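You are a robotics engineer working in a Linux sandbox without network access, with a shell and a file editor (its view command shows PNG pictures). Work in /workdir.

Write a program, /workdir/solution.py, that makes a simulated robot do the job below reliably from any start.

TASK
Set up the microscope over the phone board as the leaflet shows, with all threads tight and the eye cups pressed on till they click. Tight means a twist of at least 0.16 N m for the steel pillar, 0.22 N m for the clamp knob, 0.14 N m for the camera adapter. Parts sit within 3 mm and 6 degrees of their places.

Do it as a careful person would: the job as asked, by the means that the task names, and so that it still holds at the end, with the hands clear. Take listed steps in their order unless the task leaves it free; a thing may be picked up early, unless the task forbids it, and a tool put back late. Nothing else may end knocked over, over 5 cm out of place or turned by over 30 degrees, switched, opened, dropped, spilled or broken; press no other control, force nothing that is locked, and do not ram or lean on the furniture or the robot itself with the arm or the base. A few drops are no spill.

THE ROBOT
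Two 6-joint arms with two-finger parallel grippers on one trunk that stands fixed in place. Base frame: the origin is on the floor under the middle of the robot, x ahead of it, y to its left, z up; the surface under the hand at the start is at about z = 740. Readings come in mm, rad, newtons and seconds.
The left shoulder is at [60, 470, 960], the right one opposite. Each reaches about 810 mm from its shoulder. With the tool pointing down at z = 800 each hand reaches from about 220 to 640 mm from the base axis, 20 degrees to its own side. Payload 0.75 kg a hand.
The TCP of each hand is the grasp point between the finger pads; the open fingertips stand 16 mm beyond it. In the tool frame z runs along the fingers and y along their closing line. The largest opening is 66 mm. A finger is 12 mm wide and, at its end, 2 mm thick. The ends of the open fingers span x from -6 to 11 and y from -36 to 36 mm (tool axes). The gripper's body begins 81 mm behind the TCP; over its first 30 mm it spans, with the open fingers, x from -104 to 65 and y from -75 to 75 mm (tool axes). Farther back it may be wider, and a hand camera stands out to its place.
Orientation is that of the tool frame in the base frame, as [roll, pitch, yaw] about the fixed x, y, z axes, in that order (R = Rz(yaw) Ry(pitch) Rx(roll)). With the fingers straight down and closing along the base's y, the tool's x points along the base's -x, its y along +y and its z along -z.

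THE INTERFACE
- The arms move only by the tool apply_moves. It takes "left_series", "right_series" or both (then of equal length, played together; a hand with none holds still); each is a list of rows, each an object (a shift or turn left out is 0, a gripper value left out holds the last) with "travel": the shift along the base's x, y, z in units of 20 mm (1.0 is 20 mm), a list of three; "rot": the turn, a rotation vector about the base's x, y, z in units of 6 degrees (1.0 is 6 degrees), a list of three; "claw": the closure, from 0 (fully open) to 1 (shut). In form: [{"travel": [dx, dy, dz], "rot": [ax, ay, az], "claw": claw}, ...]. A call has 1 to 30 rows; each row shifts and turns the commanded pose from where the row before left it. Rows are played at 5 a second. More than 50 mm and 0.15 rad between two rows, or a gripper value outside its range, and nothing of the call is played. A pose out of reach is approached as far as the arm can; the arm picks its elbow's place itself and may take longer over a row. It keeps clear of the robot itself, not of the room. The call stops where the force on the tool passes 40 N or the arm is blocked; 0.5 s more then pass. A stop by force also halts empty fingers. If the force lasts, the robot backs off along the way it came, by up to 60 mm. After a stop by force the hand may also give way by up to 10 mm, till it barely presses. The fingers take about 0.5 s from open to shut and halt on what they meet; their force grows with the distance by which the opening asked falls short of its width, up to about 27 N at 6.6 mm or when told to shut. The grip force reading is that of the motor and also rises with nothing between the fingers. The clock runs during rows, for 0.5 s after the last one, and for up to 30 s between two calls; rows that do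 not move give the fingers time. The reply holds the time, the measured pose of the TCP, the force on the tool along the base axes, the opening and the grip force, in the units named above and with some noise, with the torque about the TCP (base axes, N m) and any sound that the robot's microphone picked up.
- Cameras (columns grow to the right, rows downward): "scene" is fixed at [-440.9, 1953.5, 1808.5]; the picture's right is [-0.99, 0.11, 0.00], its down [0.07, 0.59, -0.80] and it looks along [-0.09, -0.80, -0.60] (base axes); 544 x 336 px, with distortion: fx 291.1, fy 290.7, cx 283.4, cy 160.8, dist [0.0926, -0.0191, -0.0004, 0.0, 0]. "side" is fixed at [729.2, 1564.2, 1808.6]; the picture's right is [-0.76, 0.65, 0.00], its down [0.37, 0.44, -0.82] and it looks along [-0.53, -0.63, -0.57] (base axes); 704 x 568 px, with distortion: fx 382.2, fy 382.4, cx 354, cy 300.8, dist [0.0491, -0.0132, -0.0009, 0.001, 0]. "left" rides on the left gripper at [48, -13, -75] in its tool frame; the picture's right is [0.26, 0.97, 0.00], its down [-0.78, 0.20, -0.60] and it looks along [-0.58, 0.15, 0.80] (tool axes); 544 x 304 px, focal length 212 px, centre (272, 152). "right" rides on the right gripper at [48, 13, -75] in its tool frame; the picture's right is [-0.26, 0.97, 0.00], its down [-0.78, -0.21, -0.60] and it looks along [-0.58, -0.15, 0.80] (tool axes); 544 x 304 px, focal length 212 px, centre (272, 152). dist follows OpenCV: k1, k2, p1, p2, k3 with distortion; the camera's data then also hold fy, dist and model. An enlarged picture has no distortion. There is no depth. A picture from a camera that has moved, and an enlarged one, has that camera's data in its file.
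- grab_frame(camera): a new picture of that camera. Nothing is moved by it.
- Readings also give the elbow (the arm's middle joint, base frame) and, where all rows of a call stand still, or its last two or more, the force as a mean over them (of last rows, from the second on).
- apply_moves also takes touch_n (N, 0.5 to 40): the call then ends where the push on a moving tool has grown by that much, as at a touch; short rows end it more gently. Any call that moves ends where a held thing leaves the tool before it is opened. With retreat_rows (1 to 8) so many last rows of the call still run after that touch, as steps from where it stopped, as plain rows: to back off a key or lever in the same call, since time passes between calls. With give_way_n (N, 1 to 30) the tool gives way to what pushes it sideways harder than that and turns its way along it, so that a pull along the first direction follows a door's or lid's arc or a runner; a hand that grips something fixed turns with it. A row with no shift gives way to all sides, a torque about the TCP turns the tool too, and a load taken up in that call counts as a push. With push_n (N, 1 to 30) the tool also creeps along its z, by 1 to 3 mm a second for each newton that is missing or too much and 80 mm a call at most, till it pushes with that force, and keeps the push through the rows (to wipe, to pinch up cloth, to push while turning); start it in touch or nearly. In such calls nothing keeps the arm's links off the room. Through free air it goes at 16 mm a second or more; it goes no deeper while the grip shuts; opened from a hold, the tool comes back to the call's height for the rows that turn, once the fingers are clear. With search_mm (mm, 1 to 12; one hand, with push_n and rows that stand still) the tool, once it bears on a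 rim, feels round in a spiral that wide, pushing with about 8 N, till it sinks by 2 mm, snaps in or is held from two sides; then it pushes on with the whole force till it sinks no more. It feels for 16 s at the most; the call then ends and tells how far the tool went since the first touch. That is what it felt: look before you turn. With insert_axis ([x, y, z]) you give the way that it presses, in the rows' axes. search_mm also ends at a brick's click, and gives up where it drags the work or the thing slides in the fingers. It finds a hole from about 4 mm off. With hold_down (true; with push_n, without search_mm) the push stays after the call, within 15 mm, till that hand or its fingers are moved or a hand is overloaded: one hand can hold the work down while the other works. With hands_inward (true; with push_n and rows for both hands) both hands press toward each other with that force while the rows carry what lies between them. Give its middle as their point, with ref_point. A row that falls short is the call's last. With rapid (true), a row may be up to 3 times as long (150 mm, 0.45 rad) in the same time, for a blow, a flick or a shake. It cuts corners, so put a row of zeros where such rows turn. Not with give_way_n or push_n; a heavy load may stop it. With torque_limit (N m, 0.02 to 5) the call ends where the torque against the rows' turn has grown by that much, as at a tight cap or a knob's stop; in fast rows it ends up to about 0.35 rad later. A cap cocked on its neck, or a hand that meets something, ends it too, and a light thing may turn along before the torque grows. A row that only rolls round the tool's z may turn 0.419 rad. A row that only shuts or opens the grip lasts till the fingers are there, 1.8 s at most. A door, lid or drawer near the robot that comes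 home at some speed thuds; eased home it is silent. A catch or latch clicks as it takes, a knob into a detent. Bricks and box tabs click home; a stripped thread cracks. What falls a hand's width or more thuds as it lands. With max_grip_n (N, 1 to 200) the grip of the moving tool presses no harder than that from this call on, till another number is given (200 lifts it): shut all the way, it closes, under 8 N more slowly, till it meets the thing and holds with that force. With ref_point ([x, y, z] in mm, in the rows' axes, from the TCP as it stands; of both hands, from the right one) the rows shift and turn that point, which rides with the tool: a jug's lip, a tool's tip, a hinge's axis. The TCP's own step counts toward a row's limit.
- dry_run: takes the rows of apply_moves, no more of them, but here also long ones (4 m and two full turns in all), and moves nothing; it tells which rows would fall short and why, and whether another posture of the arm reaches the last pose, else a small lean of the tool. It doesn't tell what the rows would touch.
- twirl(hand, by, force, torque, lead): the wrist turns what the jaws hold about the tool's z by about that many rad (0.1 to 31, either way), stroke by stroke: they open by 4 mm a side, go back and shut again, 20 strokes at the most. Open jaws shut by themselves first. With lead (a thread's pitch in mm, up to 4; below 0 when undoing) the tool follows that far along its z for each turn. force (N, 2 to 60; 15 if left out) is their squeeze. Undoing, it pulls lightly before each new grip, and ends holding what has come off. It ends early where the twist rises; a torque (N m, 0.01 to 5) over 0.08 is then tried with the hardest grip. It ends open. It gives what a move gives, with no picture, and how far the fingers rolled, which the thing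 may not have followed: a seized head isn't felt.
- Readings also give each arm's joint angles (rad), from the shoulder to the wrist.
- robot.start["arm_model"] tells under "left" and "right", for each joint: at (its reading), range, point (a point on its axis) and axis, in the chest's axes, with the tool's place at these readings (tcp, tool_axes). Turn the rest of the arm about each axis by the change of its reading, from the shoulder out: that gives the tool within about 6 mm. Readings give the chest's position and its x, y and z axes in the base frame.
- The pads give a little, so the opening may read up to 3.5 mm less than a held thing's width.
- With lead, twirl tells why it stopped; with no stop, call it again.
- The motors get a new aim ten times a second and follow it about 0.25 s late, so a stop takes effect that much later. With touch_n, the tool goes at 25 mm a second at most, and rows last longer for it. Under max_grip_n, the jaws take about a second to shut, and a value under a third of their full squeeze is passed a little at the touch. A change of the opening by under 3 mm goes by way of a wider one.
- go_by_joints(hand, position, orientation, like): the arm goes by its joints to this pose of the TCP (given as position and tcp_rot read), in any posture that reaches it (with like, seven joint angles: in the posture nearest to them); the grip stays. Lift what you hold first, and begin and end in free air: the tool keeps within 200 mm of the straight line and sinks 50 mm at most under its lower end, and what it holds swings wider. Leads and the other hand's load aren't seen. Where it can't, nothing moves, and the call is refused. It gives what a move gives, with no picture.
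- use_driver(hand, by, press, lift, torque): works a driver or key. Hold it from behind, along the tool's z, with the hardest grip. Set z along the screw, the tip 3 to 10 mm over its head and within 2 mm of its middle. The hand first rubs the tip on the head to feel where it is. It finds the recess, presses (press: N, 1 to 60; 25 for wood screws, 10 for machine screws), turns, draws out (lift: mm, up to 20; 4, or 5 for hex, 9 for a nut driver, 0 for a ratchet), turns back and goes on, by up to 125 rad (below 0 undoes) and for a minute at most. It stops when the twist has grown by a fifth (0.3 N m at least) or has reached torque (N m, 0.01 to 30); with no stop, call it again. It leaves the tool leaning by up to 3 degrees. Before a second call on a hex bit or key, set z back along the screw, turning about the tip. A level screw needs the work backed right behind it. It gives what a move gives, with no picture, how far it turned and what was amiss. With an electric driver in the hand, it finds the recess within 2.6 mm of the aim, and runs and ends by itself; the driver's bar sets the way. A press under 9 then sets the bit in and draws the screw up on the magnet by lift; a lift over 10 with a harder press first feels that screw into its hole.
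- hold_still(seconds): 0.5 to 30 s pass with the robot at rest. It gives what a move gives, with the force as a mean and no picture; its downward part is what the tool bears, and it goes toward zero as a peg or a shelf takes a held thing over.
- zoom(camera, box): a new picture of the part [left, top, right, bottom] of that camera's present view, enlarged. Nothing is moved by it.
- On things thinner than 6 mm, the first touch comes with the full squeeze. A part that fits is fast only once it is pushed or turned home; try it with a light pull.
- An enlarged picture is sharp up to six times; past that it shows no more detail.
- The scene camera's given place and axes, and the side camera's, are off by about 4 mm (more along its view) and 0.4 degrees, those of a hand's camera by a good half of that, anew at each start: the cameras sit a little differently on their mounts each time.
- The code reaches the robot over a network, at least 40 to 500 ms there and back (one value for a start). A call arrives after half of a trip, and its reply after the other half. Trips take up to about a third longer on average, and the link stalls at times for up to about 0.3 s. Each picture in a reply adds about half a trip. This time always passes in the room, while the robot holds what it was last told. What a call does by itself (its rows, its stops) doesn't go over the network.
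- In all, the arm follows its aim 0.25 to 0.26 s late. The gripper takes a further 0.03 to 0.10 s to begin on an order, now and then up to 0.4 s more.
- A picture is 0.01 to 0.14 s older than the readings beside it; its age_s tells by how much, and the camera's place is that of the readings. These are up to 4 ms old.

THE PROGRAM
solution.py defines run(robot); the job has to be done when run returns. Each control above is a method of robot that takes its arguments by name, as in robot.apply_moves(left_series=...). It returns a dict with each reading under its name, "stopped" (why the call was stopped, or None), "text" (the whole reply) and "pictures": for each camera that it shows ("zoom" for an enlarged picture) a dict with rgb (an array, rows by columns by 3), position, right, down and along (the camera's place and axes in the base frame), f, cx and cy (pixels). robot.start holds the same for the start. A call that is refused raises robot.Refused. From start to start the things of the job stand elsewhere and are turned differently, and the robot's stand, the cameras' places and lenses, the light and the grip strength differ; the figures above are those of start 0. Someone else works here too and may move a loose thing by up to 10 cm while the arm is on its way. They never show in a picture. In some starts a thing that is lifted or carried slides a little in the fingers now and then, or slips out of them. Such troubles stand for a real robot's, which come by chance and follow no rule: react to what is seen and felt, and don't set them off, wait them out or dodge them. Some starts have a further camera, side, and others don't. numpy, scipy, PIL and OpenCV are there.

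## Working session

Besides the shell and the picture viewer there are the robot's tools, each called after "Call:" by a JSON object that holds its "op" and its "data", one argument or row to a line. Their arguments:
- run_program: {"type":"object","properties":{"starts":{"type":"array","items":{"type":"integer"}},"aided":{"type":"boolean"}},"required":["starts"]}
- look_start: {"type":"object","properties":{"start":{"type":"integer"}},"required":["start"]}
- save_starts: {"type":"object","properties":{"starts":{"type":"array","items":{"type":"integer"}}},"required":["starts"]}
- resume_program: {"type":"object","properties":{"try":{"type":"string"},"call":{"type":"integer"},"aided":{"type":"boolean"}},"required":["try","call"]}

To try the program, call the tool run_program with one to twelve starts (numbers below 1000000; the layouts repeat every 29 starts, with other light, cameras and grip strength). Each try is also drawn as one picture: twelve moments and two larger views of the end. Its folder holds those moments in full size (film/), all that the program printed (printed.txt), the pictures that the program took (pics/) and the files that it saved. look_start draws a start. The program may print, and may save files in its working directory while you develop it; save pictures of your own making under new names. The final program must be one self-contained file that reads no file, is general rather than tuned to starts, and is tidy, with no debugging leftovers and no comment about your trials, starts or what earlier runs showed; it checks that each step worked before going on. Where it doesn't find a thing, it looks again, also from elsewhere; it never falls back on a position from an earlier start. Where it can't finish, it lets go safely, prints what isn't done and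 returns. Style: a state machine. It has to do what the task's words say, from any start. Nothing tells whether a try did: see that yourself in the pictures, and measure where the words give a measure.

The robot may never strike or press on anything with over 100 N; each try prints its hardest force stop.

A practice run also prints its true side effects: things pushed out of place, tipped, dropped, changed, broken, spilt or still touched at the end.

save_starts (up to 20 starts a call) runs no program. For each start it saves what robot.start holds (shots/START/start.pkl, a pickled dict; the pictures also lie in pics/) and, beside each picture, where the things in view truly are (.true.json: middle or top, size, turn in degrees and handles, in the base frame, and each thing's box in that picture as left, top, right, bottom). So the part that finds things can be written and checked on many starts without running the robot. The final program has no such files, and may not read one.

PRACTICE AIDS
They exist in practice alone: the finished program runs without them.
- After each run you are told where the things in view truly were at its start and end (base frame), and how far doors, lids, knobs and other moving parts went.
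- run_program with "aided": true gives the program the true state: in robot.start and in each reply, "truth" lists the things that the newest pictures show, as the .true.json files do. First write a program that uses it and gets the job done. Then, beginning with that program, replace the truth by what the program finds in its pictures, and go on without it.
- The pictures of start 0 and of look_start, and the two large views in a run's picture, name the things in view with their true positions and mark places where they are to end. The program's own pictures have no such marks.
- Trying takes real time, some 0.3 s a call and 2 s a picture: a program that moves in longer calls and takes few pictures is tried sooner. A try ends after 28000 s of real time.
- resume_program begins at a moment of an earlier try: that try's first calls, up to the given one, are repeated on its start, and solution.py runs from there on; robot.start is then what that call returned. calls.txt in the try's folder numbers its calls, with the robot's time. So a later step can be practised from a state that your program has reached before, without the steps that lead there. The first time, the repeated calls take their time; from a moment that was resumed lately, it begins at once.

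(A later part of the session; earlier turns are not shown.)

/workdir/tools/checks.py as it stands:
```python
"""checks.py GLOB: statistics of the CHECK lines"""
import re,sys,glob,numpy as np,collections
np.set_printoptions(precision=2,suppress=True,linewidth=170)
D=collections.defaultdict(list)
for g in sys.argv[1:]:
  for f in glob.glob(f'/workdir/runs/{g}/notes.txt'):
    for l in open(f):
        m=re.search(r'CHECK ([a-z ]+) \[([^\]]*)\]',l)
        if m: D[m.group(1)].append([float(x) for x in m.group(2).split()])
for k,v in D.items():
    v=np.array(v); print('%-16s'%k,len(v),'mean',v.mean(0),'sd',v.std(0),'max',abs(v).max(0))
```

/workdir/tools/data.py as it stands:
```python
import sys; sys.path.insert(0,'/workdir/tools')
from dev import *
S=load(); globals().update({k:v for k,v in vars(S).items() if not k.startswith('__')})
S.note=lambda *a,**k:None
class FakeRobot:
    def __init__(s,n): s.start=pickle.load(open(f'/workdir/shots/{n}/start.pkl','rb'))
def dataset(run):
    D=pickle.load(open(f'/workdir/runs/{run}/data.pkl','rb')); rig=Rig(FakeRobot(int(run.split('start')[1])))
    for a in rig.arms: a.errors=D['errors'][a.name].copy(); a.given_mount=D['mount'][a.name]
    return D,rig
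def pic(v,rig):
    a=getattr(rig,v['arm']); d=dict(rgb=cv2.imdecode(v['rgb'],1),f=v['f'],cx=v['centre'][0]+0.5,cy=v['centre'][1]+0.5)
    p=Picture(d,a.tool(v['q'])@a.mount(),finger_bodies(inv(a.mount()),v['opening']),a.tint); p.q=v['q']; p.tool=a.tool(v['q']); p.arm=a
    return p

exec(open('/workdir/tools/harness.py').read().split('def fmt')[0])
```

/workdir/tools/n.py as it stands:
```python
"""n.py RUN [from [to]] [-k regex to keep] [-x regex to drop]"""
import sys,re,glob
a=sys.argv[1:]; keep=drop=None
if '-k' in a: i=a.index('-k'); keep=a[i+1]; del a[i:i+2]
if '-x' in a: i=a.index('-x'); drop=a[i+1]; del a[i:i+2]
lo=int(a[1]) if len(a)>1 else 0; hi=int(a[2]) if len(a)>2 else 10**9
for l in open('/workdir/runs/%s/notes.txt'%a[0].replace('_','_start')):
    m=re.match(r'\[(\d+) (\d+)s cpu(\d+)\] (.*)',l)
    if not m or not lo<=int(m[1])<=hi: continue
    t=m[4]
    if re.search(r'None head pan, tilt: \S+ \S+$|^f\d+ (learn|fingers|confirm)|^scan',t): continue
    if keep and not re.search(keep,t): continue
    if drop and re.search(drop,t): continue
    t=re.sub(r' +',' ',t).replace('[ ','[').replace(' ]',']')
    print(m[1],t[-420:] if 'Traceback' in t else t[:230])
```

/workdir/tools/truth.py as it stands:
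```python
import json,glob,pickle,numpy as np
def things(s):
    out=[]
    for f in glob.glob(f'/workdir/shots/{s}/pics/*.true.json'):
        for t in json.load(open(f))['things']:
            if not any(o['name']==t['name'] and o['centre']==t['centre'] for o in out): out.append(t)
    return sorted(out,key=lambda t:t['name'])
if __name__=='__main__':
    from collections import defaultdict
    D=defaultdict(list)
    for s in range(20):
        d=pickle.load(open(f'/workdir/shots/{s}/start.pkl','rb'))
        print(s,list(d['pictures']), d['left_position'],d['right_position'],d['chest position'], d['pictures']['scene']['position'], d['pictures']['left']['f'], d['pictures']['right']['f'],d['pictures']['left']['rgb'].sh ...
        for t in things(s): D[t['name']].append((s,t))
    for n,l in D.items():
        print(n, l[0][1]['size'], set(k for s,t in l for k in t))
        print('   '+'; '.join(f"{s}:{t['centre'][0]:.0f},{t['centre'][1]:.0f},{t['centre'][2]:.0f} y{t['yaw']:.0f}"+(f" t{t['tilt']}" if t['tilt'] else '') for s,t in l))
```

```bash
cd /workdir && cat tools/plansim.py; grep -h FAIL /tmp/p0.txt /tmp/p1.txt | cut -c1-400
```

```text
"""plansim.py LAYOUTS: plans all legs on the true layouts, without the robot"""
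import sys; sys.path.insert(0,'/workdir/tools')
from data import *
from truth import things
def world(n,side=0):
    job=Job(FakeRobot(n)); sc=job.scene; out=[]
    for t in things(n):
        if t['name'] not in SHAPES: continue
        name=t['name']; c=np.array(t['centre']); yaw=t['yaw']*DEG+(np.pi/2 if name in('stage mat','phone board','focus arm','microscope head') else 0)
        T=turn_z(yaw)@(LYING[side] if name=='spot lamp' else shift(0,0,12*(name=='phone board')))
        T=shift(*(c-apply(T,SHAPES[name].middle))[:2],TABLE)@T; out.append(Thing(name,T))
        if name=='phone board': out.append(Thing('board rest',T@shift(0,0,-12)))
    pts=np.vstack([apply(t.T,t.shape.patches[::5,:3])*(1,1,0)+(0,0,745) for t in out])
    best=[(518,-65),(455,-108),(520,-60),(515,-63),(520,-70),(520,-63),(516,-98),(520,-66),(470,-135),(462,-107),(500,-80),(474,-58),(505,-72),(518,-65),(466,-165),(518,-65),(467,-65),(518,-65),(467,-116),(516,-75)][n]
    sc.base=Thing('base',shift(*best,TABLE)); sc.things=[sc.base,Thing('leaflet',shift(max(best[0]+208,pts[abs(pts[:,1]-best[1]-65)<220,0].max()+20),best[1]+65,TABLE))]+out
    sc.blocks=[block((-200,best[1]-760,0),(1200,best[1]-557,1600))]
    cells=table_grid(18,(max(best[0]-270,185)+40,best[1]-520),(760,best[1]+480)).reshape(-1,3)
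    job.bare=cells[sc.gaps(cells[:,None]+5*UP,0.0,sc.things)[1:].min(0)>36]
    for a in job.rig.arms: a.goal=a.home
    return job
def simulate(job,verbose=False):
    text=[]; last={}
    S.note=lambda *a,**k: last.update(a=a)
    while True:
        try:
            state=job.plan()
            if state=='clear': state=job.clear()
            if state=="plan": continue
            if state=="align": job.alignments=9; continue
        except Trouble as e:
            t=job.step.thing=job.step.thing or [t for t in job.scene.named(job.step.name) if not t.host][0]; P=job.planner; text.append('FAIL(%s %s src %.0f tgt %.0f)'%(t.name,t.middle[:2].astype(int),P.costs(t,Place(t.T)).min(),P.costs(t,job.place_of(job.step)).min())); job.scene.mount(job.step.thing,job.place_of(job.step).host,job.step.seat); job.step.done=True; continue
        except (ValueError,IndexError): job.scene.things.append(Thing([s for s in job.steps if not s.done][0].name,shift(400,-300,TABLE))); continue
        if state=='finish': return text
        leg=job.leg; a=last['a']; extra=''
        if leg.target.twist:
            leg.arm.held=Grip(leg.thing,leg.hold,inv(leg.hold.T))
            try: leg.goal=leg.target.T@leg.put; s=Screwing(job.hands,leg); extra='/%d'%((s.high-s.low)/DEG)
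            except Trouble: extra='/NONE'
            leg.arm.held=None
        text.append(('*' if 'aside for' in str(a) else '')+'%s:%s%d%s%s'%(leg.thing.name.split()[-1][:4],leg.arm.name[0],leg.hold.tilt,extra,'' if max(a[10],a[12])<5.5 else '(%.0f,%.0f)'%(a[10],a[12])))
        if leg.target.host: job.scene.mount(leg.thing,leg.target.host,leg.target.seat)
        else: leg.thing.T=leg.target.T; job.scene.mount(leg.thing,None,None)
        job.step.done=leg.target.seat is job.step.seat
        if len(text)>60: return text+['LOOP']
if __name__=='__main__':
    for n in eval(sys.argv[1]):
        job=world(n); t=time.time(); text=simulate(job); print(n,job.scene.base.T[:2,3].astype(int),len(text),'%.0fs'%(time.time()-t),' '.join(text),flush=True)
10 [500 -80] 21 28s mat:l0 mat:r0 boar:l0 boar:r0 lamp:r50 lamp:r50 lamp:r70 pill:r39/115 coll:l55 arm:l0 arm:r42 FAIL(brass washer [618 -63] src inf tgt 1) knob:l0 knob:r45/105 head:r32 adap:r45/144 came:r35 eyep:r25 eyep:r0 cup:r22 cup:r12
```

Call:
{"op": "run_program", "data": {
  "starts": [0,3,5,13,1,4,6,7],
  "aided": true
}}

```text
start 0: the program ran to its end; ended at 2281 s after 1348 calls; force stops 0; side effects: none; picture: runs/037_start0/film.png
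truly, at the start (base frame, mm): stage mat middle [319.0, 42.0, 745.0], turned -136.0 degrees; phone board middle [395.0, 301.0, 754.0], turned -53.0 degrees; red collar middle [662.0, 104.0, 752.0], turned -96.0 degrees; focus arm middle [533.0, 160.0, 760.0], turned -79.0 degrees; brass washer middle [339.0, 136.0, 742.0], turned 10.0 degrees; microscope head middle [386.0, -227.0, 804.0], turned 97.0 degrees; eyepiece middle [463.0, -360.0, 765.0], turned -115.0 degrees; eyepiece middle [605.0, -320.0, 765.0], turned -155.0 degrees; blue camera middle [492.0, -520.0, 767.0], turned -161.0 degrees; spot lamp middle [694.0, -357.0, 753.0], turned 54.0 degrees; spot lamp middle [281.0, -260.0, 748.0], turned -39.0 degrees; steel pillar middle [677.0, 208.0, 826.0], turned -98.0 degrees; clamp knob middle [372.0, 195.0, 751.0], turned 15.0 degrees; eye cup middle [573.0, -416.0, 748.0], turned -81.0 degrees; eye cup middle [537.0, -212.0, 748.0], turned -26.0 degrees; camera adapter middle [352.0, -351.0, 757.0], turned 141.0 degrees
truly, at the end (base frame, mm): stage mat middle [503.0, -65.0, 763.0], turned -90.0 degrees; phone board middle [503.0, -65.0, 768.0], turned -91.0 degrees; red collar middle [592.0, -66.0, 865.0], turned -141.0 degrees; focus arm middle [540.0, -66.0, 898.0], turned -91.0 degrees; brass washer middle [592.0, -66.0, 920.0], turned -59.0 degrees; microscope head middle [491.0, -65.0, 914.0], turned -91.0 degrees; eyepiece middle [457.0, -95.0, 973.0], turned -78.0 degrees; eyepiece middle [458.0, -33.0, 973.0], turned -170.0 degrees; blue camera middle [514.0, -65.0, 1003.0], turned -27.0 degrees; spot lamp middle [503.0, -4.0, 798.0], turned -90.0 degrees; spot lamp middle [502.0, -127.0, 798.0], turned 90.0 degrees; steel pillar middle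 [592.0, -66.0, 845.0], turned 114.0 degrees; clamp knob middle [592.0, -66.0, 934.0], turned -33.0 degrees; eye cup middle [441.0, -95.0, 995.0], turned 92.0 degrees; eye cup middle [443.0, -33.0, 995.0], turned 4.0 degrees; camera adapter middle [514.0, -65.0, 979.0], turned 125.0 degrees
In the state 'plan': no way was found to bring the spot lamp to its place.
In the state 'plan': no way was found to bring the spot lamp to its place.
In the state 'plan': no way was found to bring the spot lamp to its place.
In the state 'take': something is in the right hand's way.
In the state 'take': the red collar is not where it was.
In the state 'hover': the microscope head sits badly in the hand.

start 3: the program ran to its end; ended at 2311 s after 1444 calls; force stops 0; side effects: none; picture: runs/037_start3/film.png
truly, at the start (base frame, mm): stage mat middle [386.0, 94.0, 745.0], turned 137.0 degrees; phone board middle [457.0, 281.0, 754.0], turned -74.0 degrees; red collar middle [441.0, 192.0, 752.0], turned -9.0 degrees; focus arm middle [624.0, 142.0, 760.0], turned -62.0 degrees; brass washer middle [675.0, -191.0, 742.0], turned -155.0 degrees; microscope head middle [570.0, -244.0, 804.0], turned 90.0 degrees; eyepiece middle [364.0, -3.0, 765.0], turned 153.0 degrees; eyepiece middle [523.0, -511.0, 765.0], turned -171.0 degrees; blue camera middle [394.0, -269.0, 767.0], turned -99.0 degrees; spot lamp middle [302.0, -79.0, 748.0], turned -72.0 degrees; spot lamp middle [311.0, -356.0, 748.0], turned -44.0 degrees; steel pillar middle [686.0, 3.0, 826.0], turned -51.0 degrees; clamp knob middle [355.0, 336.0, 751.0], turned 81.0 degrees; eye cup middle [442.0, -437.0, 748.0], turned 0.0 degrees; eye cup middle [303.0, 5.0, 748.0], turned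 -85.0 degrees; camera adapter middle [466.0, -223.0, 757.0], turned 6.0 degrees
truly, at the end (base frame, mm): stage mat middle [502.0, -65.0, 763.0], turned -91.0 degrees; phone board middle [502.0, -65.0, 768.0], turned -91.0 degrees; red collar middle [593.0, -66.0, 865.0], turned -41.0 degrees; focus arm middle [541.0, -65.0, 898.0], turned -91.0 degrees; brass washer middle [593.0, -67.0, 920.0], turned -155.0 degrees; microscope head middle [491.0, -65.0, 914.0], turned -90.0 degrees; eyepiece middle [458.0, -96.0, 973.0], turned 4.0 degrees; eyepiece middle [458.0, -34.0, 973.0], turned -105.0 degrees; blue camera middle [515.0, -65.0, 1003.0], turned -5.0 degrees; spot lamp middle [503.0, -127.0, 798.0], turned 90.0 degrees; spot lamp middle [503.0, -4.0, 798.0], turned -90.0 degrees; steel pillar middle [593.0, -66.0, 845.0], turned -119.0 degrees; clamp knob middle [593.0, -66.0, 934.0], turned 34.0 degrees; eye cup middle [443.0, -96.0, 995.0], turned 128.0 degrees; eye cup middle [442.0, -34.0, 995.0], turned -85.0 degrees; camera adapter middle [515.0, -65.0, 979.0], turned -48.0 degrees
In the state 'take': the spot lamp slipped out.
In the state 'hover': the left arm was stopped: stopped in row 4 (left hand): the arm was blocked; the commanded pose is now the measured one.
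In the state 'recover': the left arm was stopped: stopped in row 8 (left hand): the arm was blocked; the commanded pose is now the measured one.
In the state 'recover': the left arm was stopped: stopped in row 10 (left hand): the arm was blocked; the commanded pose is now the measured one.
In the state 'hover': the right arm was stopped: stopped in row 12 (right hand): the held thing left the tool; the commanded pose is now the measured one.

start 5: the program ran to its end; ended at 2303 s after 1235 calls; force stops 0; side effects: none; picture: runs/037_start5/film.png
truly, at the start (base frame, mm): stage mat middle [323.0, -88.0, 745.0], turned -54.0 degrees; phone board middle [364.0, 142.0, 754.0], turned -85.0 degrees; red collar middle [468.0, 152.0, 752.0], turned 19.0 degrees; focus arm middle [630.0, 198.0, 760.0], turned -14.0 degrees; brass washer middle [462.0, 306.0, 742.0], turned 62.0 degrees; microscope head middle [633.0, -239.0, 804.0], turned -153.0 degrees; eyepiece middle [492.0, -331.0, 765.0], turned -52.0 degrees; eyepiece middle [683.0, -112.0, 765.0], turned 102.0 degrees; blue camera middle [646.0, -375.0, 767.0], turned -161.0 degrees; spot lamp middle [297.0, -373.0, 748.0], turned -80.0 degrees; spot lamp middle [318.0, -271.0, 748.0], turned 148.0 degrees; steel pillar middle [396.0, 338.0, 826.0], turned -99.0 degrees; clamp knob middle [461.0, 86.0, 751.0], turned -100.0 degrees; eye cup middle [516.0, -250.0, 748.0], turned -3.0 degrees; eye cup middle [343.0, -436.0, 748.0], turned 85.0 degrees; camera adapter middle [451.0, -420.0, 757.0], turned 58.0 degrees
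truly, at the end (base frame, mm): stage mat middle [502.0, -67.0, 763.0], turned 89.0 degrees; phone board middle [502.0, -67.0, 768.0], turned -92.0 degrees; red collar middle [592.0, -68.0, 865.0], turned -118.0 degrees; focus arm middle [540.0, -67.0, 898.0], turned -91.0 degrees; brass washer middle [592.0, -68.0, 920.0], turned 99.0 degrees; microscope head middle [490.0, -66.0, 914.0], turned -91.0 degrees; eyepiece middle [457.0, -96.0, 973.0], turned 27.0 degrees; eyepiece middle [458.0, -35.0, 973.0], turned 61.0 degrees; spot lamp middle [503.0, -5.0, 798.0], turned -91.0 degrees; spot lamp middle [502.0, -128.0, 798.0], turned 89.0 degrees; steel pillar middle [592.0, -68.0, 845.0], turned -160.0 degrees; clamp knob middle [592.0, -68.0, 934.0], turned -135.0 degrees; eye cup middle [442.0, -96.0, 995.0], turned 24.0 degrees; eye cup middle [442.0, -34.0, 995.0], turned 44.0 degrees; camera adapter middle [514.0, -66.0, 979.0], turned -152.0 degrees; orange lead middle [378.0, 527.0, 742.0]

start 13: the program ran to its end; ended at 2307 s after 1302 calls; force stops 0; side effects: none; picture: runs/037_start13/film.png
truly, at the start (base frame, mm): stage mat middle [352.0, 154.0, 745.0], turned 82.0 degrees; phone board middle [375.0, 278.0, 754.0], turned -101.0 degrees; red collar middle [673.0, -97.0, 752.0], turned 99.0 degrees; focus arm middle [556.0, 264.0, 760.0], turned 122.0 degrees; brass washer middle [292.0, 324.0, 742.0], turned -131.0 degrees; microscope head middle [619.0, -254.0, 804.0], turned -23.0 degrees; eyepiece middle [289.0, -12.0, 765.0], turned -113.0 degrees; eyepiece middle [434.0, -328.0, 765.0], turned -163.0 degrees; blue camera middle [463.0, -419.0, 767.0], turned -148.0 degrees; spot lamp middle [351.0,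 -398.0, 748.0], turned -63.0 degrees; spot lamp middle [504.0, -497.0, 748.0], turned 43.0 degrees; steel pillar middle [428.0, 134.0, 826.0], turned 103.0 degrees; clamp knob middle [445.0, 382.0, 751.0], turned 57.0 degrees; eye cup middle [355.0, -201.0, 748.0], turned -65.0 degrees; eye cup middle [425.0, -224.0, 748.0], turned 154.0 degrees; camera adapter middle [500.0, -350.0, 757.0], turned 64.0 degrees
truly, at the end (base frame, mm): stage mat middle [504.0, -65.0, 763.0], turned 90.0 degrees; phone board middle [504.0, -65.0, 768.0], turned -91.0 degrees; red collar middle [593.0, -67.0, 865.0], turned 144.0 degrees; focus arm middle [541.0, -65.0, 898.0], turned -91.0 degrees; brass washer middle [593.0, -67.0, 920.0], turned -149.0 degrees; microscope head middle [491.0, -64.0, 914.0], turned -89.0 degrees; eyepiece middle [458.0, -34.0, 973.0], turned -125.0 degrees; eyepiece middle [459.0, -96.0, 973.0], turned -159.0 degrees; blue camera middle [515.0, -64.0, 1003.0], turned -177.0 degrees; spot lamp middle [503.0, -127.0, 798.0], turned 90.0 degrees; spot lamp middle [503.0, -4.0, 798.0], turned -90.0 degrees; steel pillar middle [593.0, -66.0, 845.0], turned 122.0 degrees; clamp knob middle [593.0, -66.0, 934.0], turned -126.0 degrees; eye cup middle [443.0, -34.0, 995.0], turned -119.0 degrees; eye cup middle [443.0, -96.0, 995.0], turned -29.0 degrees; camera adapter middle [515.0, -64.0, 979.0], turned -101.0 degrees
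In the state 'take': the stage mat is not where it was.
In the state 'hover': the right arm was stopped: stopped in row 6 (right hand): the arm was blocked; the commanded pose is now the measured one.
In the state 'hover': the focus arm sits badly in the hand.

start 1: the program ran to its end; ended at 2005 s after 1197 calls; force stops 0; side effects: none; picture: runs/037_start1/film.png
truly, at the start (base frame, mm): stage mat middle [476.0, 348.0, 745.0], turned -14.0 degrees; phone board middle [276.0, 257.0, 754.0], turned -103.0 degrees; red collar middle [627.0, -41.0, 752.0], turned -75.0 degrees; focus arm middle [433.0, 202.0, 760.0], turned 138.0 degrees; brass washer middle [307.0, 52.0, 742.0], turned -41.0 degrees; microscope head middle [285.0, -430.0, 804.0], turned -155.0 degrees; eyepiece middle [443.0, -451.0, 765.0], turned -107.0 degrees; eyepiece middle [518.0, -251.0, 765.0], turned 56.0 degrees; blue camera middle [435.0, -348.0, 767.0], turned 66.0 degrees; spot lamp middle [576.0, -490.0, 748.0], turned -18.0 degrees; spot lamp middle [625.0, -269.0, 748.0], turned -127.0 degrees; steel pillar middle [607.0, 152.0, 826.0], turned -114.0 degrees; clamp knob middle [282.0, -43.0, 751.0], turned 76.0 degrees; eye cup middle [244.0, -230.0, 748.0], turned -53.0 degrees; eye cup middle [534.0, -312.0, 748.0], turned 171.0 degrees; camera adapter middle [625.0, -376.0, 757.0], turned -175.0 degrees
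truly, at the end (base frame, mm): stage mat middle [454.0, -115.0, 763.0], turned 90.0 degrees; phone board middle [453.0, -115.0, 768.0], turned -91.0 degrees; red collar middle [543.0, -116.0, 865.0], turned -108.0 degrees; focus arm middle [491.0, -115.0, 898.0], turned -91.0 degrees; brass washer middle [544.0, -116.0, 920.0], turned -133.0 degrees; microscope head middle [441.0, -115.0, 914.0], turned -90.0 degrees; eyepiece middle [408.0, -84.0, 973.0], turned 16.0 degrees; eyepiece middle [408.0, -146.0, 973.0], turned 169.0 degrees; blue camera middle [465.0, -115.0, 1003.0], turned 168.0 degrees; spot lamp middle [453.0, -177.0, 798.0], turned 90.0 degrees; spot lamp middle [453.0, -54.0, 798.0], turned -91.0 degrees; steel pillar middle [543.0, -116.0, 845.0], turned -78.0 degrees; clamp knob middle [543.0, -116.0, 934.0], turned -41.0 degrees; eye cup middle [392.0, -84.0, 995.0], turned -95.0 degrees; eye cup middle [393.0, -146.0, 995.0], turned 152.0 degrees; camera adapter middle [465.0, -115.0, 979.0], turned -130.0 degrees
In the state 'put': something is in the left hand's way.
In the state 'put': something is in the left hand's way.
In the state 'take': the clamp knob is not where it was.

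start 4: the program ran to its end; ended at 3227 s after 1677 calls; force stops 0; side effects: none; picture: runs/037_start4/film.png
truly, at the start (base frame, mm): stage mat middle [463.0, 407.0, 745.0], turned -106.0 degrees; phone board middle [340.0, 138.0, 754.0], turned -86.0 degrees; red collar middle [477.0, 70.0, 752.0], turned -71.0 degrees; focus arm middle [579.0, 198.0, 760.0], turned -9.0 degrees; brass washer middle [344.0, 273.0, 742.0], turned 18.0 degrees; microscope head middle [641.0, -230.0, 804.0], turned -21.0 degrees; eyepiece middle [324.0, -454.0, 765.0], turned 3.0 degrees; eyepiece middle [322.0, -254.0, 765.0], turned 67.0 degrees; blue camera middle [667.0, -469.0, 767.0], turned -96.0 degrees; spot lamp middle [699.0, -376.0, 748.0], turned 180.0 degrees; spot lamp middle [626.0, -365.0, 748.0], turned -120.0 degrees; steel pillar middle [607.0, 78.0, 826.0], turned -147.0 degrees; clamp knob middle [550.0, 362.0, 751.0], turned -27.0 degrees; eye cup middle [514.0, -259.0, 748.0], turned 68.0 degrees; eye cup middle [361.0, -372.0, 748.0], turned -153.0 degrees; camera adapter middle [496.0, -495.0, 757.0], turned -144.0 degrees
truly, at the end (base frame, mm): stage mat middle [503.0, -66.0, 763.0], turned 89.0 degrees; phone board middle [503.0, -66.0, 768.0], turned -92.0 degrees; red collar middle [592.0, -68.0, 865.0], turned -58.0 degrees; focus arm middle [541.0, -68.0, 898.0], turned -91.0 degrees; brass washer middle [592.0, -68.0, 920.0], turned -8.0 degrees; microscope head middle [491.0, -67.0, 914.0], turned -91.0 degrees; eyepiece middle [459.0, -36.0, 973.0], turned 118.0 degrees; eyepiece middle [457.0, -97.0, 973.0], turned 94.0 degrees; blue camera middle [515.0, -68.0, 1003.0], turned -6.0 degrees; spot lamp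 middle [502.0, -128.0, 798.0], turned 89.0 degrees; spot lamp middle [504.0, -5.0, 798.0], turned -91.0 degrees; steel pillar middle [593.0, -68.0, 845.0], turned 63.0 degrees; clamp knob middle [593.0, -68.0, 934.0], turned 15.0 degrees; eye cup middle [442.0, -97.0, 995.0], turned -175.0 degrees; eye cup middle [443.0, -35.0, 995.0], turned 47.0 degrees; camera adapter middle [515.0, -68.0, 979.0], turned 20.0 degrees
In the state 'put': the phone board does not go in.
In the state 'put': the phone board does not go in.
In the state 'screw': the steel pillar does not get tight.
In the state 'screw': the steel pillar does not get tight.
In the state 'screw': the steel pillar does not get tight.
In the state 'screw': the steel pillar does not get tight.

start 6: the program ran to its end; ended at 2432 s after 1303 calls; force stops 0; side effects: none; picture: runs/037_start6/film.png
truly, at the start (base frame, mm): stage mat middle [320.0, 12.0, 745.0], turned -89.0 degrees; phone board middle [342.0, 217.0, 754.0], turned -61.0 degrees; red collar middle [417.0, 58.0, 752.0], turned -172.0 degrees; focus arm middle [619.0, 110.0, 760.0], turned 151.0 degrees; brass washer middle [369.0, -218.0, 742.0], turned 42.0 degrees; microscope head middle [474.0, -293.0, 804.0], turned -168.0 degrees; eyepiece middle [359.0, -88.0, 765.0], turned -79.0 degrees; eyepiece middle [514.0, -586.0, 765.0], turned -126.0 degrees; blue camera middle [307.0, -497.0, 767.0], turned 180.0 degrees; spot lamp middle [494.0, -413.0, 748.0], turned -158.0 degrees; spot lamp middle [690.0, -528.0, 748.0], turned -1.0 degrees; steel pillar middle [591.0, 272.0, 826.0], turned -139.0 degrees; clamp knob middle [410.0, 122.0, 751.0], turned -77.0 degrees; eye cup middle [409.0, -404.0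, 748.0], turned 144.0 degrees; eye cup middle [321.0, -333.0, 748.0], turned -78.0 degrees; camera adapter middle [316.0, -150.0, 757.0], turned -22.0 degrees
truly, at the end (base frame, mm): stage mat middle [503.0, -116.0, 763.0], turned 89.0 degrees; phone board middle [503.0, -116.0, 768.0], turned -91.0 degrees; red collar middle [592.0, -118.0, 865.0], turned 138.0 degrees; focus arm middle [540.0, -116.0, 898.0], turned -92.0 degrees; brass washer middle [592.0, -118.0, 920.0], turned 81.0 degrees; microscope head middle [490.0, -115.0, 915.0], turned -90.0 degrees; eyepiece middle [457.0, -146.0, 973.0], turned 140.0 degrees; eyepiece middle [457.0, -84.0, 973.0], turned -70.0 degrees; blue camera middle [514.0, -115.0, 1003.0], turned -33.0 degrees; spot lamp middle [501.0, -177.0, 798.0], turned 91.0 degrees; spot lamp middle [503.0, -55.0, 798.0], turned -91.0 degrees; steel pillar middle [592.0, -117.0, 845.0], turned 39.0 degrees; clamp knob middle [592.0, -117.0, 934.0], turned -106.0 degrees; eye cup middle [442.0, -146.0, 995.0], turned -70.0 degrees; eye cup middle [442.0, -84.0, 995.0], turned 125.0 degrees; camera adapter middle [514.0, -115.0, 979.0], turned -38.0 degrees
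In the state 'hover': the spot lamp sits badly in the hand.

start 7: the program ran to its end; ended at 2104 s after 1219 calls; force stops 0; side effects: none; picture: runs/037_start7/film.png
truly, at the start (base frame, mm): stage mat middle [333.0, 378.0, 745.0], turned -135.0 degrees; phone board middle [432.0, 188.0, 754.0], turned -99.0 degrees; red collar middle [663.0, -86.0, 752.0], turned -164.0 degrees; focus arm middle [607.0, 194.0, 760.0], turned 82.0 degrees; brass washer middle [330.0, 191.0, 742.0], turned 171.0 degrees; microscope head middle [636.0, -234.0, 804.0], turned -97.0 degrees; eyepiece middle [390.0, -519.0, 765.0], turned 145.0 degrees; eyepiece middle [681.0, -416.0, 765.0], turned -145.0 degrees; blue camera middle [500.0, -425.0, 767.0], turned -69.0 degrees; spot lamp middle [405.0, -213.0, 748.0], turned 5.0 degrees; spot lamp middle [376.0, -418.0, 748.0], turned 78.0 degrees; steel pillar middle [586.0, 328.0, 826.0], turned -147.0 degrees; clamp knob middle [421.0, 77.0, 751.0], turned 33.0 degrees; eye cup middle [539.0, -220.0, 748.0], turned -35.0 degrees; camera adapter middle [403.0, -302.0, 757.0], turned 40.0 degrees; parts board middle [432.0, 188.0, 746.0], turned -99.0 degrees
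truly, at the end (base frame, mm): stage mat middle [503.0, -66.0, 763.0], turned 89.0 degrees; phone board middle [503.0, -66.0, 768.0], turned -91.0 degrees; red collar middle [592.0, -67.0, 865.0], turned -164.0 degrees; focus arm middle [540.0, -67.0, 898.0], turned -90.0 degrees; brass washer middle [592.0, -67.0, 920.0], turned 125.0 degrees; microscope head middle [491.0, -67.0, 914.0], turned -90.0 degrees; eyepiece middle [458.0, -98.0, 973.0], turned 154.0 degrees; eyepiece middle [458.0, -36.0, 973.0], turned -123.0 degrees; blue camera middle [514.0, -66.0, 1003.0], turned 37.0 degrees; spot lamp middle [502.0, -128.0, 798.0], turned 90.0 degrees; spot lamp middle [503.0, -5.0, 798.0], turned -91.0 degrees; steel pillar middle [592.0, -67.0, 845.0], turned 112.0 degrees; clamp knob middle [592.0, -67.0, 934.0], turned 20.0 degrees; eye cup middle [442.0, -98.0, 995.0], turned 140.0 degrees; eye cup middle [442.0, -36.0, 995.0], turned -161.0 degrees; camera adapter middle [514.0, -67.0, 979.0], turned 40.0 degrees
In the state 'hover': the right arm was stopped: stopped in row 8 (right hand): the held thing left the tool; the commanded pose is now the measured one.
```

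```bash
cd /workdir; cp -r src /tmp/src_037; python3 tools/checks.py '037*' | cut -c1-260; for s in 0 3 5 13 1 4 6 7; do echo == $s; python3 tools/n.py 037_$s -k 'TROUBLE|Traceback|REFUSED' | cut -c1-130; tail -2 runs/037_start$s/printed.txt | cut -c1-200; done
```

```text
stage mat        8 mean [ 0.21 -0.05  0.11 -0.08 -0.14 -0.03] sd [0.13 0.38 0.11 0.27 0.14 0.23] max [0.37 0.47 0.25 0.71 0.42 0.35]
phone board      8 mean [ 0.12 -0.03 -0.26 -0.3  -0.25  0.02] sd [0.37 0.38 0.37 0.6  0.2  0.25] max [0.63 0.85 0.74 1.2  0.7  0.41]
spot lamp        24 mean [-0.28 -0.08  0.06  0.09  0.1  -0.  ] sd [0.53 0.24 0.44 0.28 0.51 0.42] max [1.18 0.53 0.93 0.85 1.36 0.97]
steel pillar     11 mean [ 0.   -0.09  0.62 -0.15  0.39  0.  ] sd [0.12 0.16 0.25 0.16 0.24 0.  ] max [0.26 0.38 1.2  0.59 0.78 0.  ]
red collar       8 mean [0.11 0.05 0.18 0.04 0.02 0.  ] sd [0.25 0.29 0.09 0.06 0.11 0.  ] max [0.54 0.58 0.34 0.11 0.2  0.  ]
focus arm        8 mean [-0.16  0.03  0.73  0.2  -0.5  -0.69] sd [0.2  0.45 0.59 0.23 0.29 0.92] max [0.56 0.69 1.21 0.49 0.97 3.06]
brass washer     8 mean [-0.12  0.06 -0.04  0.02 -0.7   0.  ] sd [0.3  0.32 0.23 0.11 0.28 0.  ] max [0.58 0.75 0.56 0.19 0.99 0.  ]
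clamp knob       8 mean [-0.35  0.13  0.09 -0.04 -0.05  0.  ] sd [0.41 0.32 0.18 0.11 0.42 0.  ] max [1.12 0.49 0.34 0.22 0.9  0.  ]
microscope head  8 mean [ 0.34  0.01 -0.11  0.04 -0.41 -0.32] sd [0.16 0.25 0.25 0.13 0.13 0.65] max [0.53 0.57 0.42 0.21 0.61 1.33]
camera adapter   8 mean [-0.37 -0.37  0.63 -0.04  0.37  0.  ] sd [0.28 0.35 0.14 0.22 0.09 0.  ] max [0.84 0.81 0.87 0.5  0.51 0.  ]
blue camera      8 mean [-0.18 -0.13  0.4  -0.11  0.3   0.  ] sd [0.24 0.17 0.26 0.12 0.15 0.  ] max [0.55 0.42 0.7  0.33 0.63 0.  ]
eyepiece         16 mean [ 0.25  0.4  -0.39  0.09  0.04  0.  ] sd [0.41 0.52 0.69 0.49 0.28 0.  ] max [0.89 1.22 1.75 1.41 0.82 0.  ]
eye cup          16 mean [-0.11 -0.03  0.14  0.15  0.28  0.  ] sd [0.08 0.23 0.3  0.23 0.19 0.  ] max [0.23 0.45 0.74 0.8  0.67 0.  ]
== 0
215 TROUBLE plan no way was found to bring the spot lamp to its place
215 TROUBLE plan no way was found to bring the spot lamp to its place
215 TROUBLE plan no way was found to bring the spot lamp to its place
228 TROUBLE take something is in the right hand's way
574 TROUBLE take the red collar is not where it was
980 TROUBLE hover the microscope head sits badly in the hand
In the state 'take': the red collar is not where it was.
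In the state 'hover': the microscope head sits badly in the hand.
== 3
260 TROUBLE take the spot lamp slipped out
393 TROUBLE hover the left arm was stopped: stopped in row 4 (left hand): the arm was blocked; the commanded pose is now the measu
394 TROUBLE recover the left arm was stopped: stopped in row 8 (left hand): the arm was blocked; the commanded pose is now the mea
395 TROUBLE recover the left arm was stopped: stopped in row 10 (left hand): the arm was blocked; the commanded pose is now the me
1081 TROUBLE hover the right arm was stopped: stopped in row 12 (right hand): the held thing left the tool; the commanded pose is 
In the state 'recover': the left arm was stopped: stopped in row 10 (left hand): the arm was blocked; the commanded pose is now the measured one.
In the state 'hover': the right arm was stopped: stopped in row 12 (right hand): the held thing left the tool; the commanded pose is now the measured one.
== 5
== 13
121 TROUBLE take the stage mat is not where it was
313 TROUBLE hover the right arm was stopped: stopped in row 6 (right hand): the arm was blocked; the commanded pose is now the mea
583 TROUBLE hover the focus arm sits badly in the hand
In the state 'hover': the right arm was stopped: stopped in row 6 (right hand): the arm was blocked; the commanded pose is now the measured one.
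In the state 'hover': the focus arm sits badly in the hand.
== 1
366 TROUBLE put something is in the left hand's way
373 TROUBLE put something is in the left hand's way
668 TROUBLE take the clamp knob is not where it was
In the state 'put': something is in the left hand's way.
In the state 'take': the clamp knob is not where it was.
== 4
215 TROUBLE put the phone board does not go in
270 TROUBLE put the phone board does not go in
720 TROUBLE screw the steel pillar does not get tight
783 TROUBLE screw the steel pillar does not get tight
843 TROUBLE screw the steel pillar does not get tight
897 TROUBLE screw the steel pillar does not get tight
In the state 'screw': the steel pillar does not get tight.
In the state 'screw': the steel pillar does not get tight.
== 6
244 TROUBLE hover the spot lamp sits badly in the hand
In the state 'hover': the spot lamp sits badly in the hand.
== 7
224 TROUBLE hover the right arm was stopped: stopped in row 8 (right hand): the held thing left the tool; the commanded pose is no
In the state 'hover': the right arm was stopped: stopped in row 8 (right hand): the held thing left the tool; the commanded pose is now the measured one.
```

View /workdir/runs/037_start5/film.png

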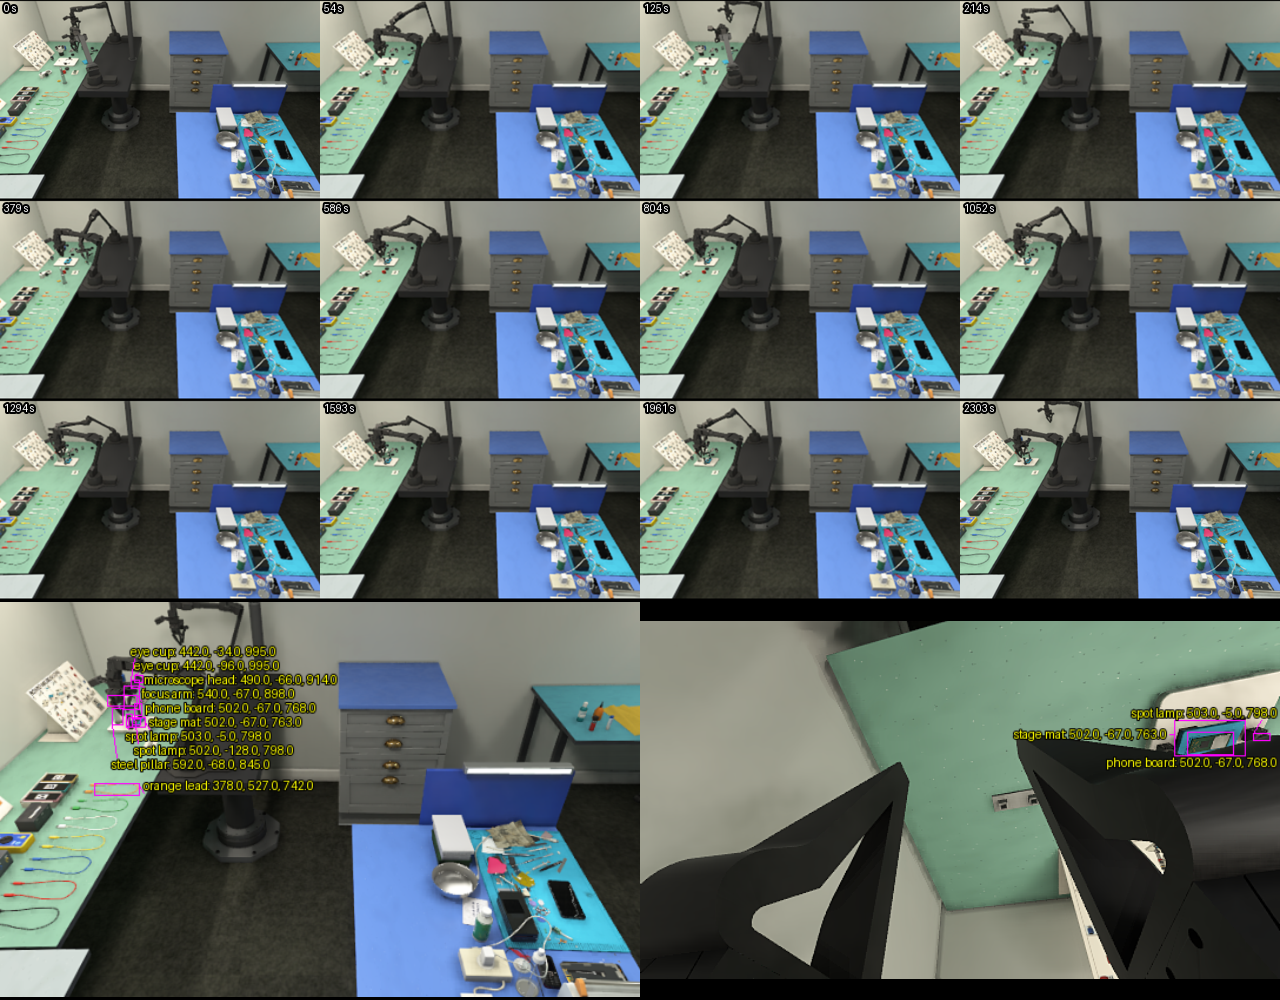

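```bash
cd /workdir && python3 tools/n.py 037_4 590 1000 -k 'plan|piece|TROUBLE|height|CHECK|sweep|feed|try' | sed 's/\[.*\] [0-9.]*$//' | awk '/piece/{printf "%s:%s/%s ",$3,$7,$9; next}{print ""; print}' | grep -v '^$' | cut -c1-230 | head -120
```

```text
592 height 1.18 1.66 [([593.0, -66.0, 846.0], -37.0, 0, [759.0, 932.0])]
1261:0.09/0.00 1293:0.10/0.01 1325:0.10/-0.02 
601 height 0.78 1.29 [([593.0, -66.0, 845.0], -128.0, 0, [759.0, 932.0])]
1357:0.06/-0.04 1388:0.10/0.01 1420:0.04/-0.08 
610 height 0.38 0.92 [([593.0, -66.0, 845.0], 142.0, 0, [758.0, 931.0])]
1452:0.07/-0.02 1483:0.09/-0.02 1515:0.22/0.10 
621 height 0 0.51 [([593.0, -66.0, 845.0], 67.0, 0, [758.0, 931.0])]
1525:0.30/0.22 1536:0.23/0.15 1547:0.35/0.26 1557:0.15/0.06 1584:0.28/0.19 1592:0.27/0.17 1601:0.29/0.17 1610:0.34/0.21 
636 height 0 0.54 [([593.0, -66.0, 845.0], 63.0, 0, [758.0, 931.0])]
1621:0.16/0.06 1649:0.33/0.23 1658:0.14/0.04 1682:0.34/0.24 1690:0.13/0.00 1705:0.24/0.11 
648 height 0 0.54 [([593.0, -66.0, 845.0], 63.0, 0, [758.0, 931.0])]
1716:0.22/0.12 1727:0.32/0.23 1737:0.28/0.19 1748:0.14/0.05 1774:0.34/0.23 1783:0.28/0.18 1792:0.32/0.18 1801:0.34/0.20 
662 height 0 0.48 [([593.0, -66.0, 845.0], 63.0, 0, [758.0, 931.0])]
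1811:0.16/0.06 1839:0.36/0.26 1849:0.13/0.03 1872:0.35/0.24 1880:0.19/0.04 1896:0.36/0.23 
675 height 0 0.47 [([593.0, -66.0, 845.0], 63.0, 0, [758.0, 931.0])]
1906:0.22/0.12 1917:0.33/0.23 1927:0.26/0.15 1938:0.18/0.08 1964:0.31/0.19 1973:0.31/0.20 1982:0.27/0.13 1991:0.30/0.15 
690 height 0 0.51 [([593.0, -66.0, 845.0], 63.0, 0, [758.0, 931.0])]
2001:0.17/0.06 2029:0.31/0.21 2039:0.15/0.04 2062:0.35/0.22 2070:0.19/-0.08 2085:0.27/0.11 
702 height 0 0.46 [([593.0, -66.0, 845.0], 63.0, 0, [758.0, 931.0])]
2096:0.17/0.06 2124:0.30/0.18 2133:0.15/0.04 2157:0.35/0.22 2165:0.17/-0.11 2180:0.27/0.08 
714 height 0 0.57 [([593.0, -67.0, 845.0], 63.0, 0, [758.0, 931.0])]
2212:0.21/0.08 2244:0.18/0.05 2276:0.28/0.09 
720 TROUBLE screw the steel pillar does not get tight
728 CHECK steel pillar [0.03 -0.15 0.49 -0.01 0.69 -0.] [([593.0, -67.0, 845.0], 63.0, 0, [758.0, 931.0])]
728 STATE plan steel pillar
728 plan steel pillar right tilt 45 hold 2 total 4.79 pick 0.14 put 4.23 stop 0 [593.43 -68.82 758.]
738 sweep -85.00 15.00
2287:0.24/0.09 2312:0.08/-0.03 2336:0.40/0.26 2345:0.16/0.01 2361:0.28/0.09 
746 height 0 0.46 [([593.0, -67.0, 845.0], 63.0, 0, [758.0, 931.0])]
2371:0.24/0.08 2401:0.31/0.18 2412:0.08/-0.03 2437:0.35/0.19 2445:0.15/-0.01 2462:0.32/0.14 
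759 height 0 0.43 [([593.0, -67.0, 845.0], 63.0, 0, [758.0, 931.0])]
2472:0.25/0.09 2482:0.35/0.18 2492:-0.03/-0.19 2515:0.16/0.05 2538:0.38/0.21 2546:0.20/-0.08 2562:0.23/0.04 
773 height 0 0.50 [([593.0, -67.0, 845.0], 63.0, 0, [758.0, 931.0])]
2587:0.36/0.19 2597:0.25/0.11 2608:0.18/0.05 2635:0.27/0.10 2644:0.29/0.12 2653:0.29/0.10 2662:0.32/0.13 
783 TROUBLE screw the steel pillar does not get tight
791 CHECK steel pillar [-0.08 -0.2 0.48 -0.59 0.39 -0.] [([593.0, -67.0, 845.0], 62.0, 0, [758.0, 931.0])]
791 STATE plan steel pillar
791 plan steel pillar right tilt 39 hold 1 total 9.26 pick 0.10 put 8.85 stop 0 [593.27 -68.98 758.]
798 sweep -50.00 40.00
2672:0.27/0.09 2682:0.23/0.09 2692:0.35/0.22 2702:0.16/0.04 2712:0.37/0.22 
806 height 0 0.47 [([593.0, -67.0, 845.0], 62.0, 0, [758.0, 931.0])]
2722:0.17/-0.04 2748:0.20/-0.00 2775:0.10/-0.04 2802:0.38/0.23 
816 height 0 0.46 [([593.0, -67.0, 845.0], 62.0, 0, [758.0, 931.0])]
2812:0.17/-0.01 2839:0.23/0.05 2865:0.09/-0.05 2892:0.34/0.20 
826 height 0 0.43 [([593.0, -67.0, 845.0], 62.0, 0, [758.0, 931.0])]
2902:0.10/-0.07 2928:0.22/0.05 2955:0.14/0.01 2982:0.38/0.23 
836 height 0 0.47 [([593.0, -67.0, 845.0], 62.0, 0, [758.0, 931.0])]
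2992:0.10/-0.08 3018:0.22/0.06 3045:0.18/0.04 3071:0.36/0.21 
843 TROUBLE screw the steel pillar does not get tight
851 CHECK steel pillar [0.26 0.05 0.48 -0.11 0.67 -0.] [([593.0, -67.0, 845.0], 62.0, 0, [758.0, 931.0])]
851 STATE plan steel pillar
851 plan steel pillar right tilt 45 hold 2 total 10.80 pick 0.16 put 10.22 stop 0 [593.15 -69.38 758.]
859 sweep -85.00 15.00
3082:0.25/0.06 3107:0.03/-0.11 3132:0.34/0.14 3140:0.16/-0.03 3156:0.26/0.00 
867 height 0 0.42 [([593.0, -67.0, 845.0], 62.0, 0, [758.0, 931.0])]
3181:0.32/0.13 3192:0.26/0.12 3203:0.14/-0.00 3230:0.32/0.13 3238:0.26/0.06 3256:0.25/-0.00 
879 height 0 0.52 [([593.0, -67.0, 845.0], 62.0, 0, [758.0, 931.0])]
3281:0.34/0.13 3292:0.19/0.05 3324:0.15/-0.02 3356:0.27/0.02 
890 height 0 0.40 [([593.0, -67.0, 845.0], 62.0, 0, [758.0, 931.0])]
3382:0.33/0.13 3392:0.19/0.03 3425:0.08/-0.08 3457:0.35/0.10 
897 TROUBLE screw the steel pillar does not get tight
905 CHECK steel pillar [-0.13 0.1 0.39 -0.21 0.78 -0.] [([593.0, -67.0, 845.0], 62.0, 0, [758.0, 931.0])]
905 STATE plan steel pillar
905 plan red collar right tilt 35 hold 5 total 5.47 pick 4.65 put 0.58 stop 0 [592.82 -69.58 853.3]
925 try 0 [0. 0.] [0.31 0.91 67.22]
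926  feed 0.00 
927  feed 0.00 
928  feed 3.50 
929  feed 3.50 
930  feed 3.50 
931  feed 3.50 
932  feed 3.50 
935 CHECK red collar [0.07 0.01 0.34 0.03 0.08 -0.] [([592.0, -68.0, 866.0], -58.0, 0, [853.0, 878.0])]
935 STATE plan red collar
935 plan focus arm left tilt 12 hold 11 total 6.81 pick 0.28 put 0.07 stop 34 [309.71 -18.47 740.]
957 STATE plan focus arm
957 plan focus arm right tilt 42 hold 7 total 1.13 pick 0.10 put 0.67 stop 0 [592.74 -68.84 878.3]
980 try 0 [0. 0.] [-0.33 0.07 40.09]
981  feed 0.00 
982  feed 0.00 
983  feed 0.00 
984  feed 0.00 
985  feed 0.00 
986  feed 0.00 
987  feed 3.50 
990 CHECK focus arm [-0.31 -0.16 1.21 0.02 -0.56 -0.51] [([540.0, -67.0, 897.0], -91.0, 1, [876.0, 919.0])]
990 STATE plan focus arm
990 plan brass washer left tilt 0 hold 3 total 17.52 pick 2.60 put 2.55 stop 1 [288. 2. 740.]
```

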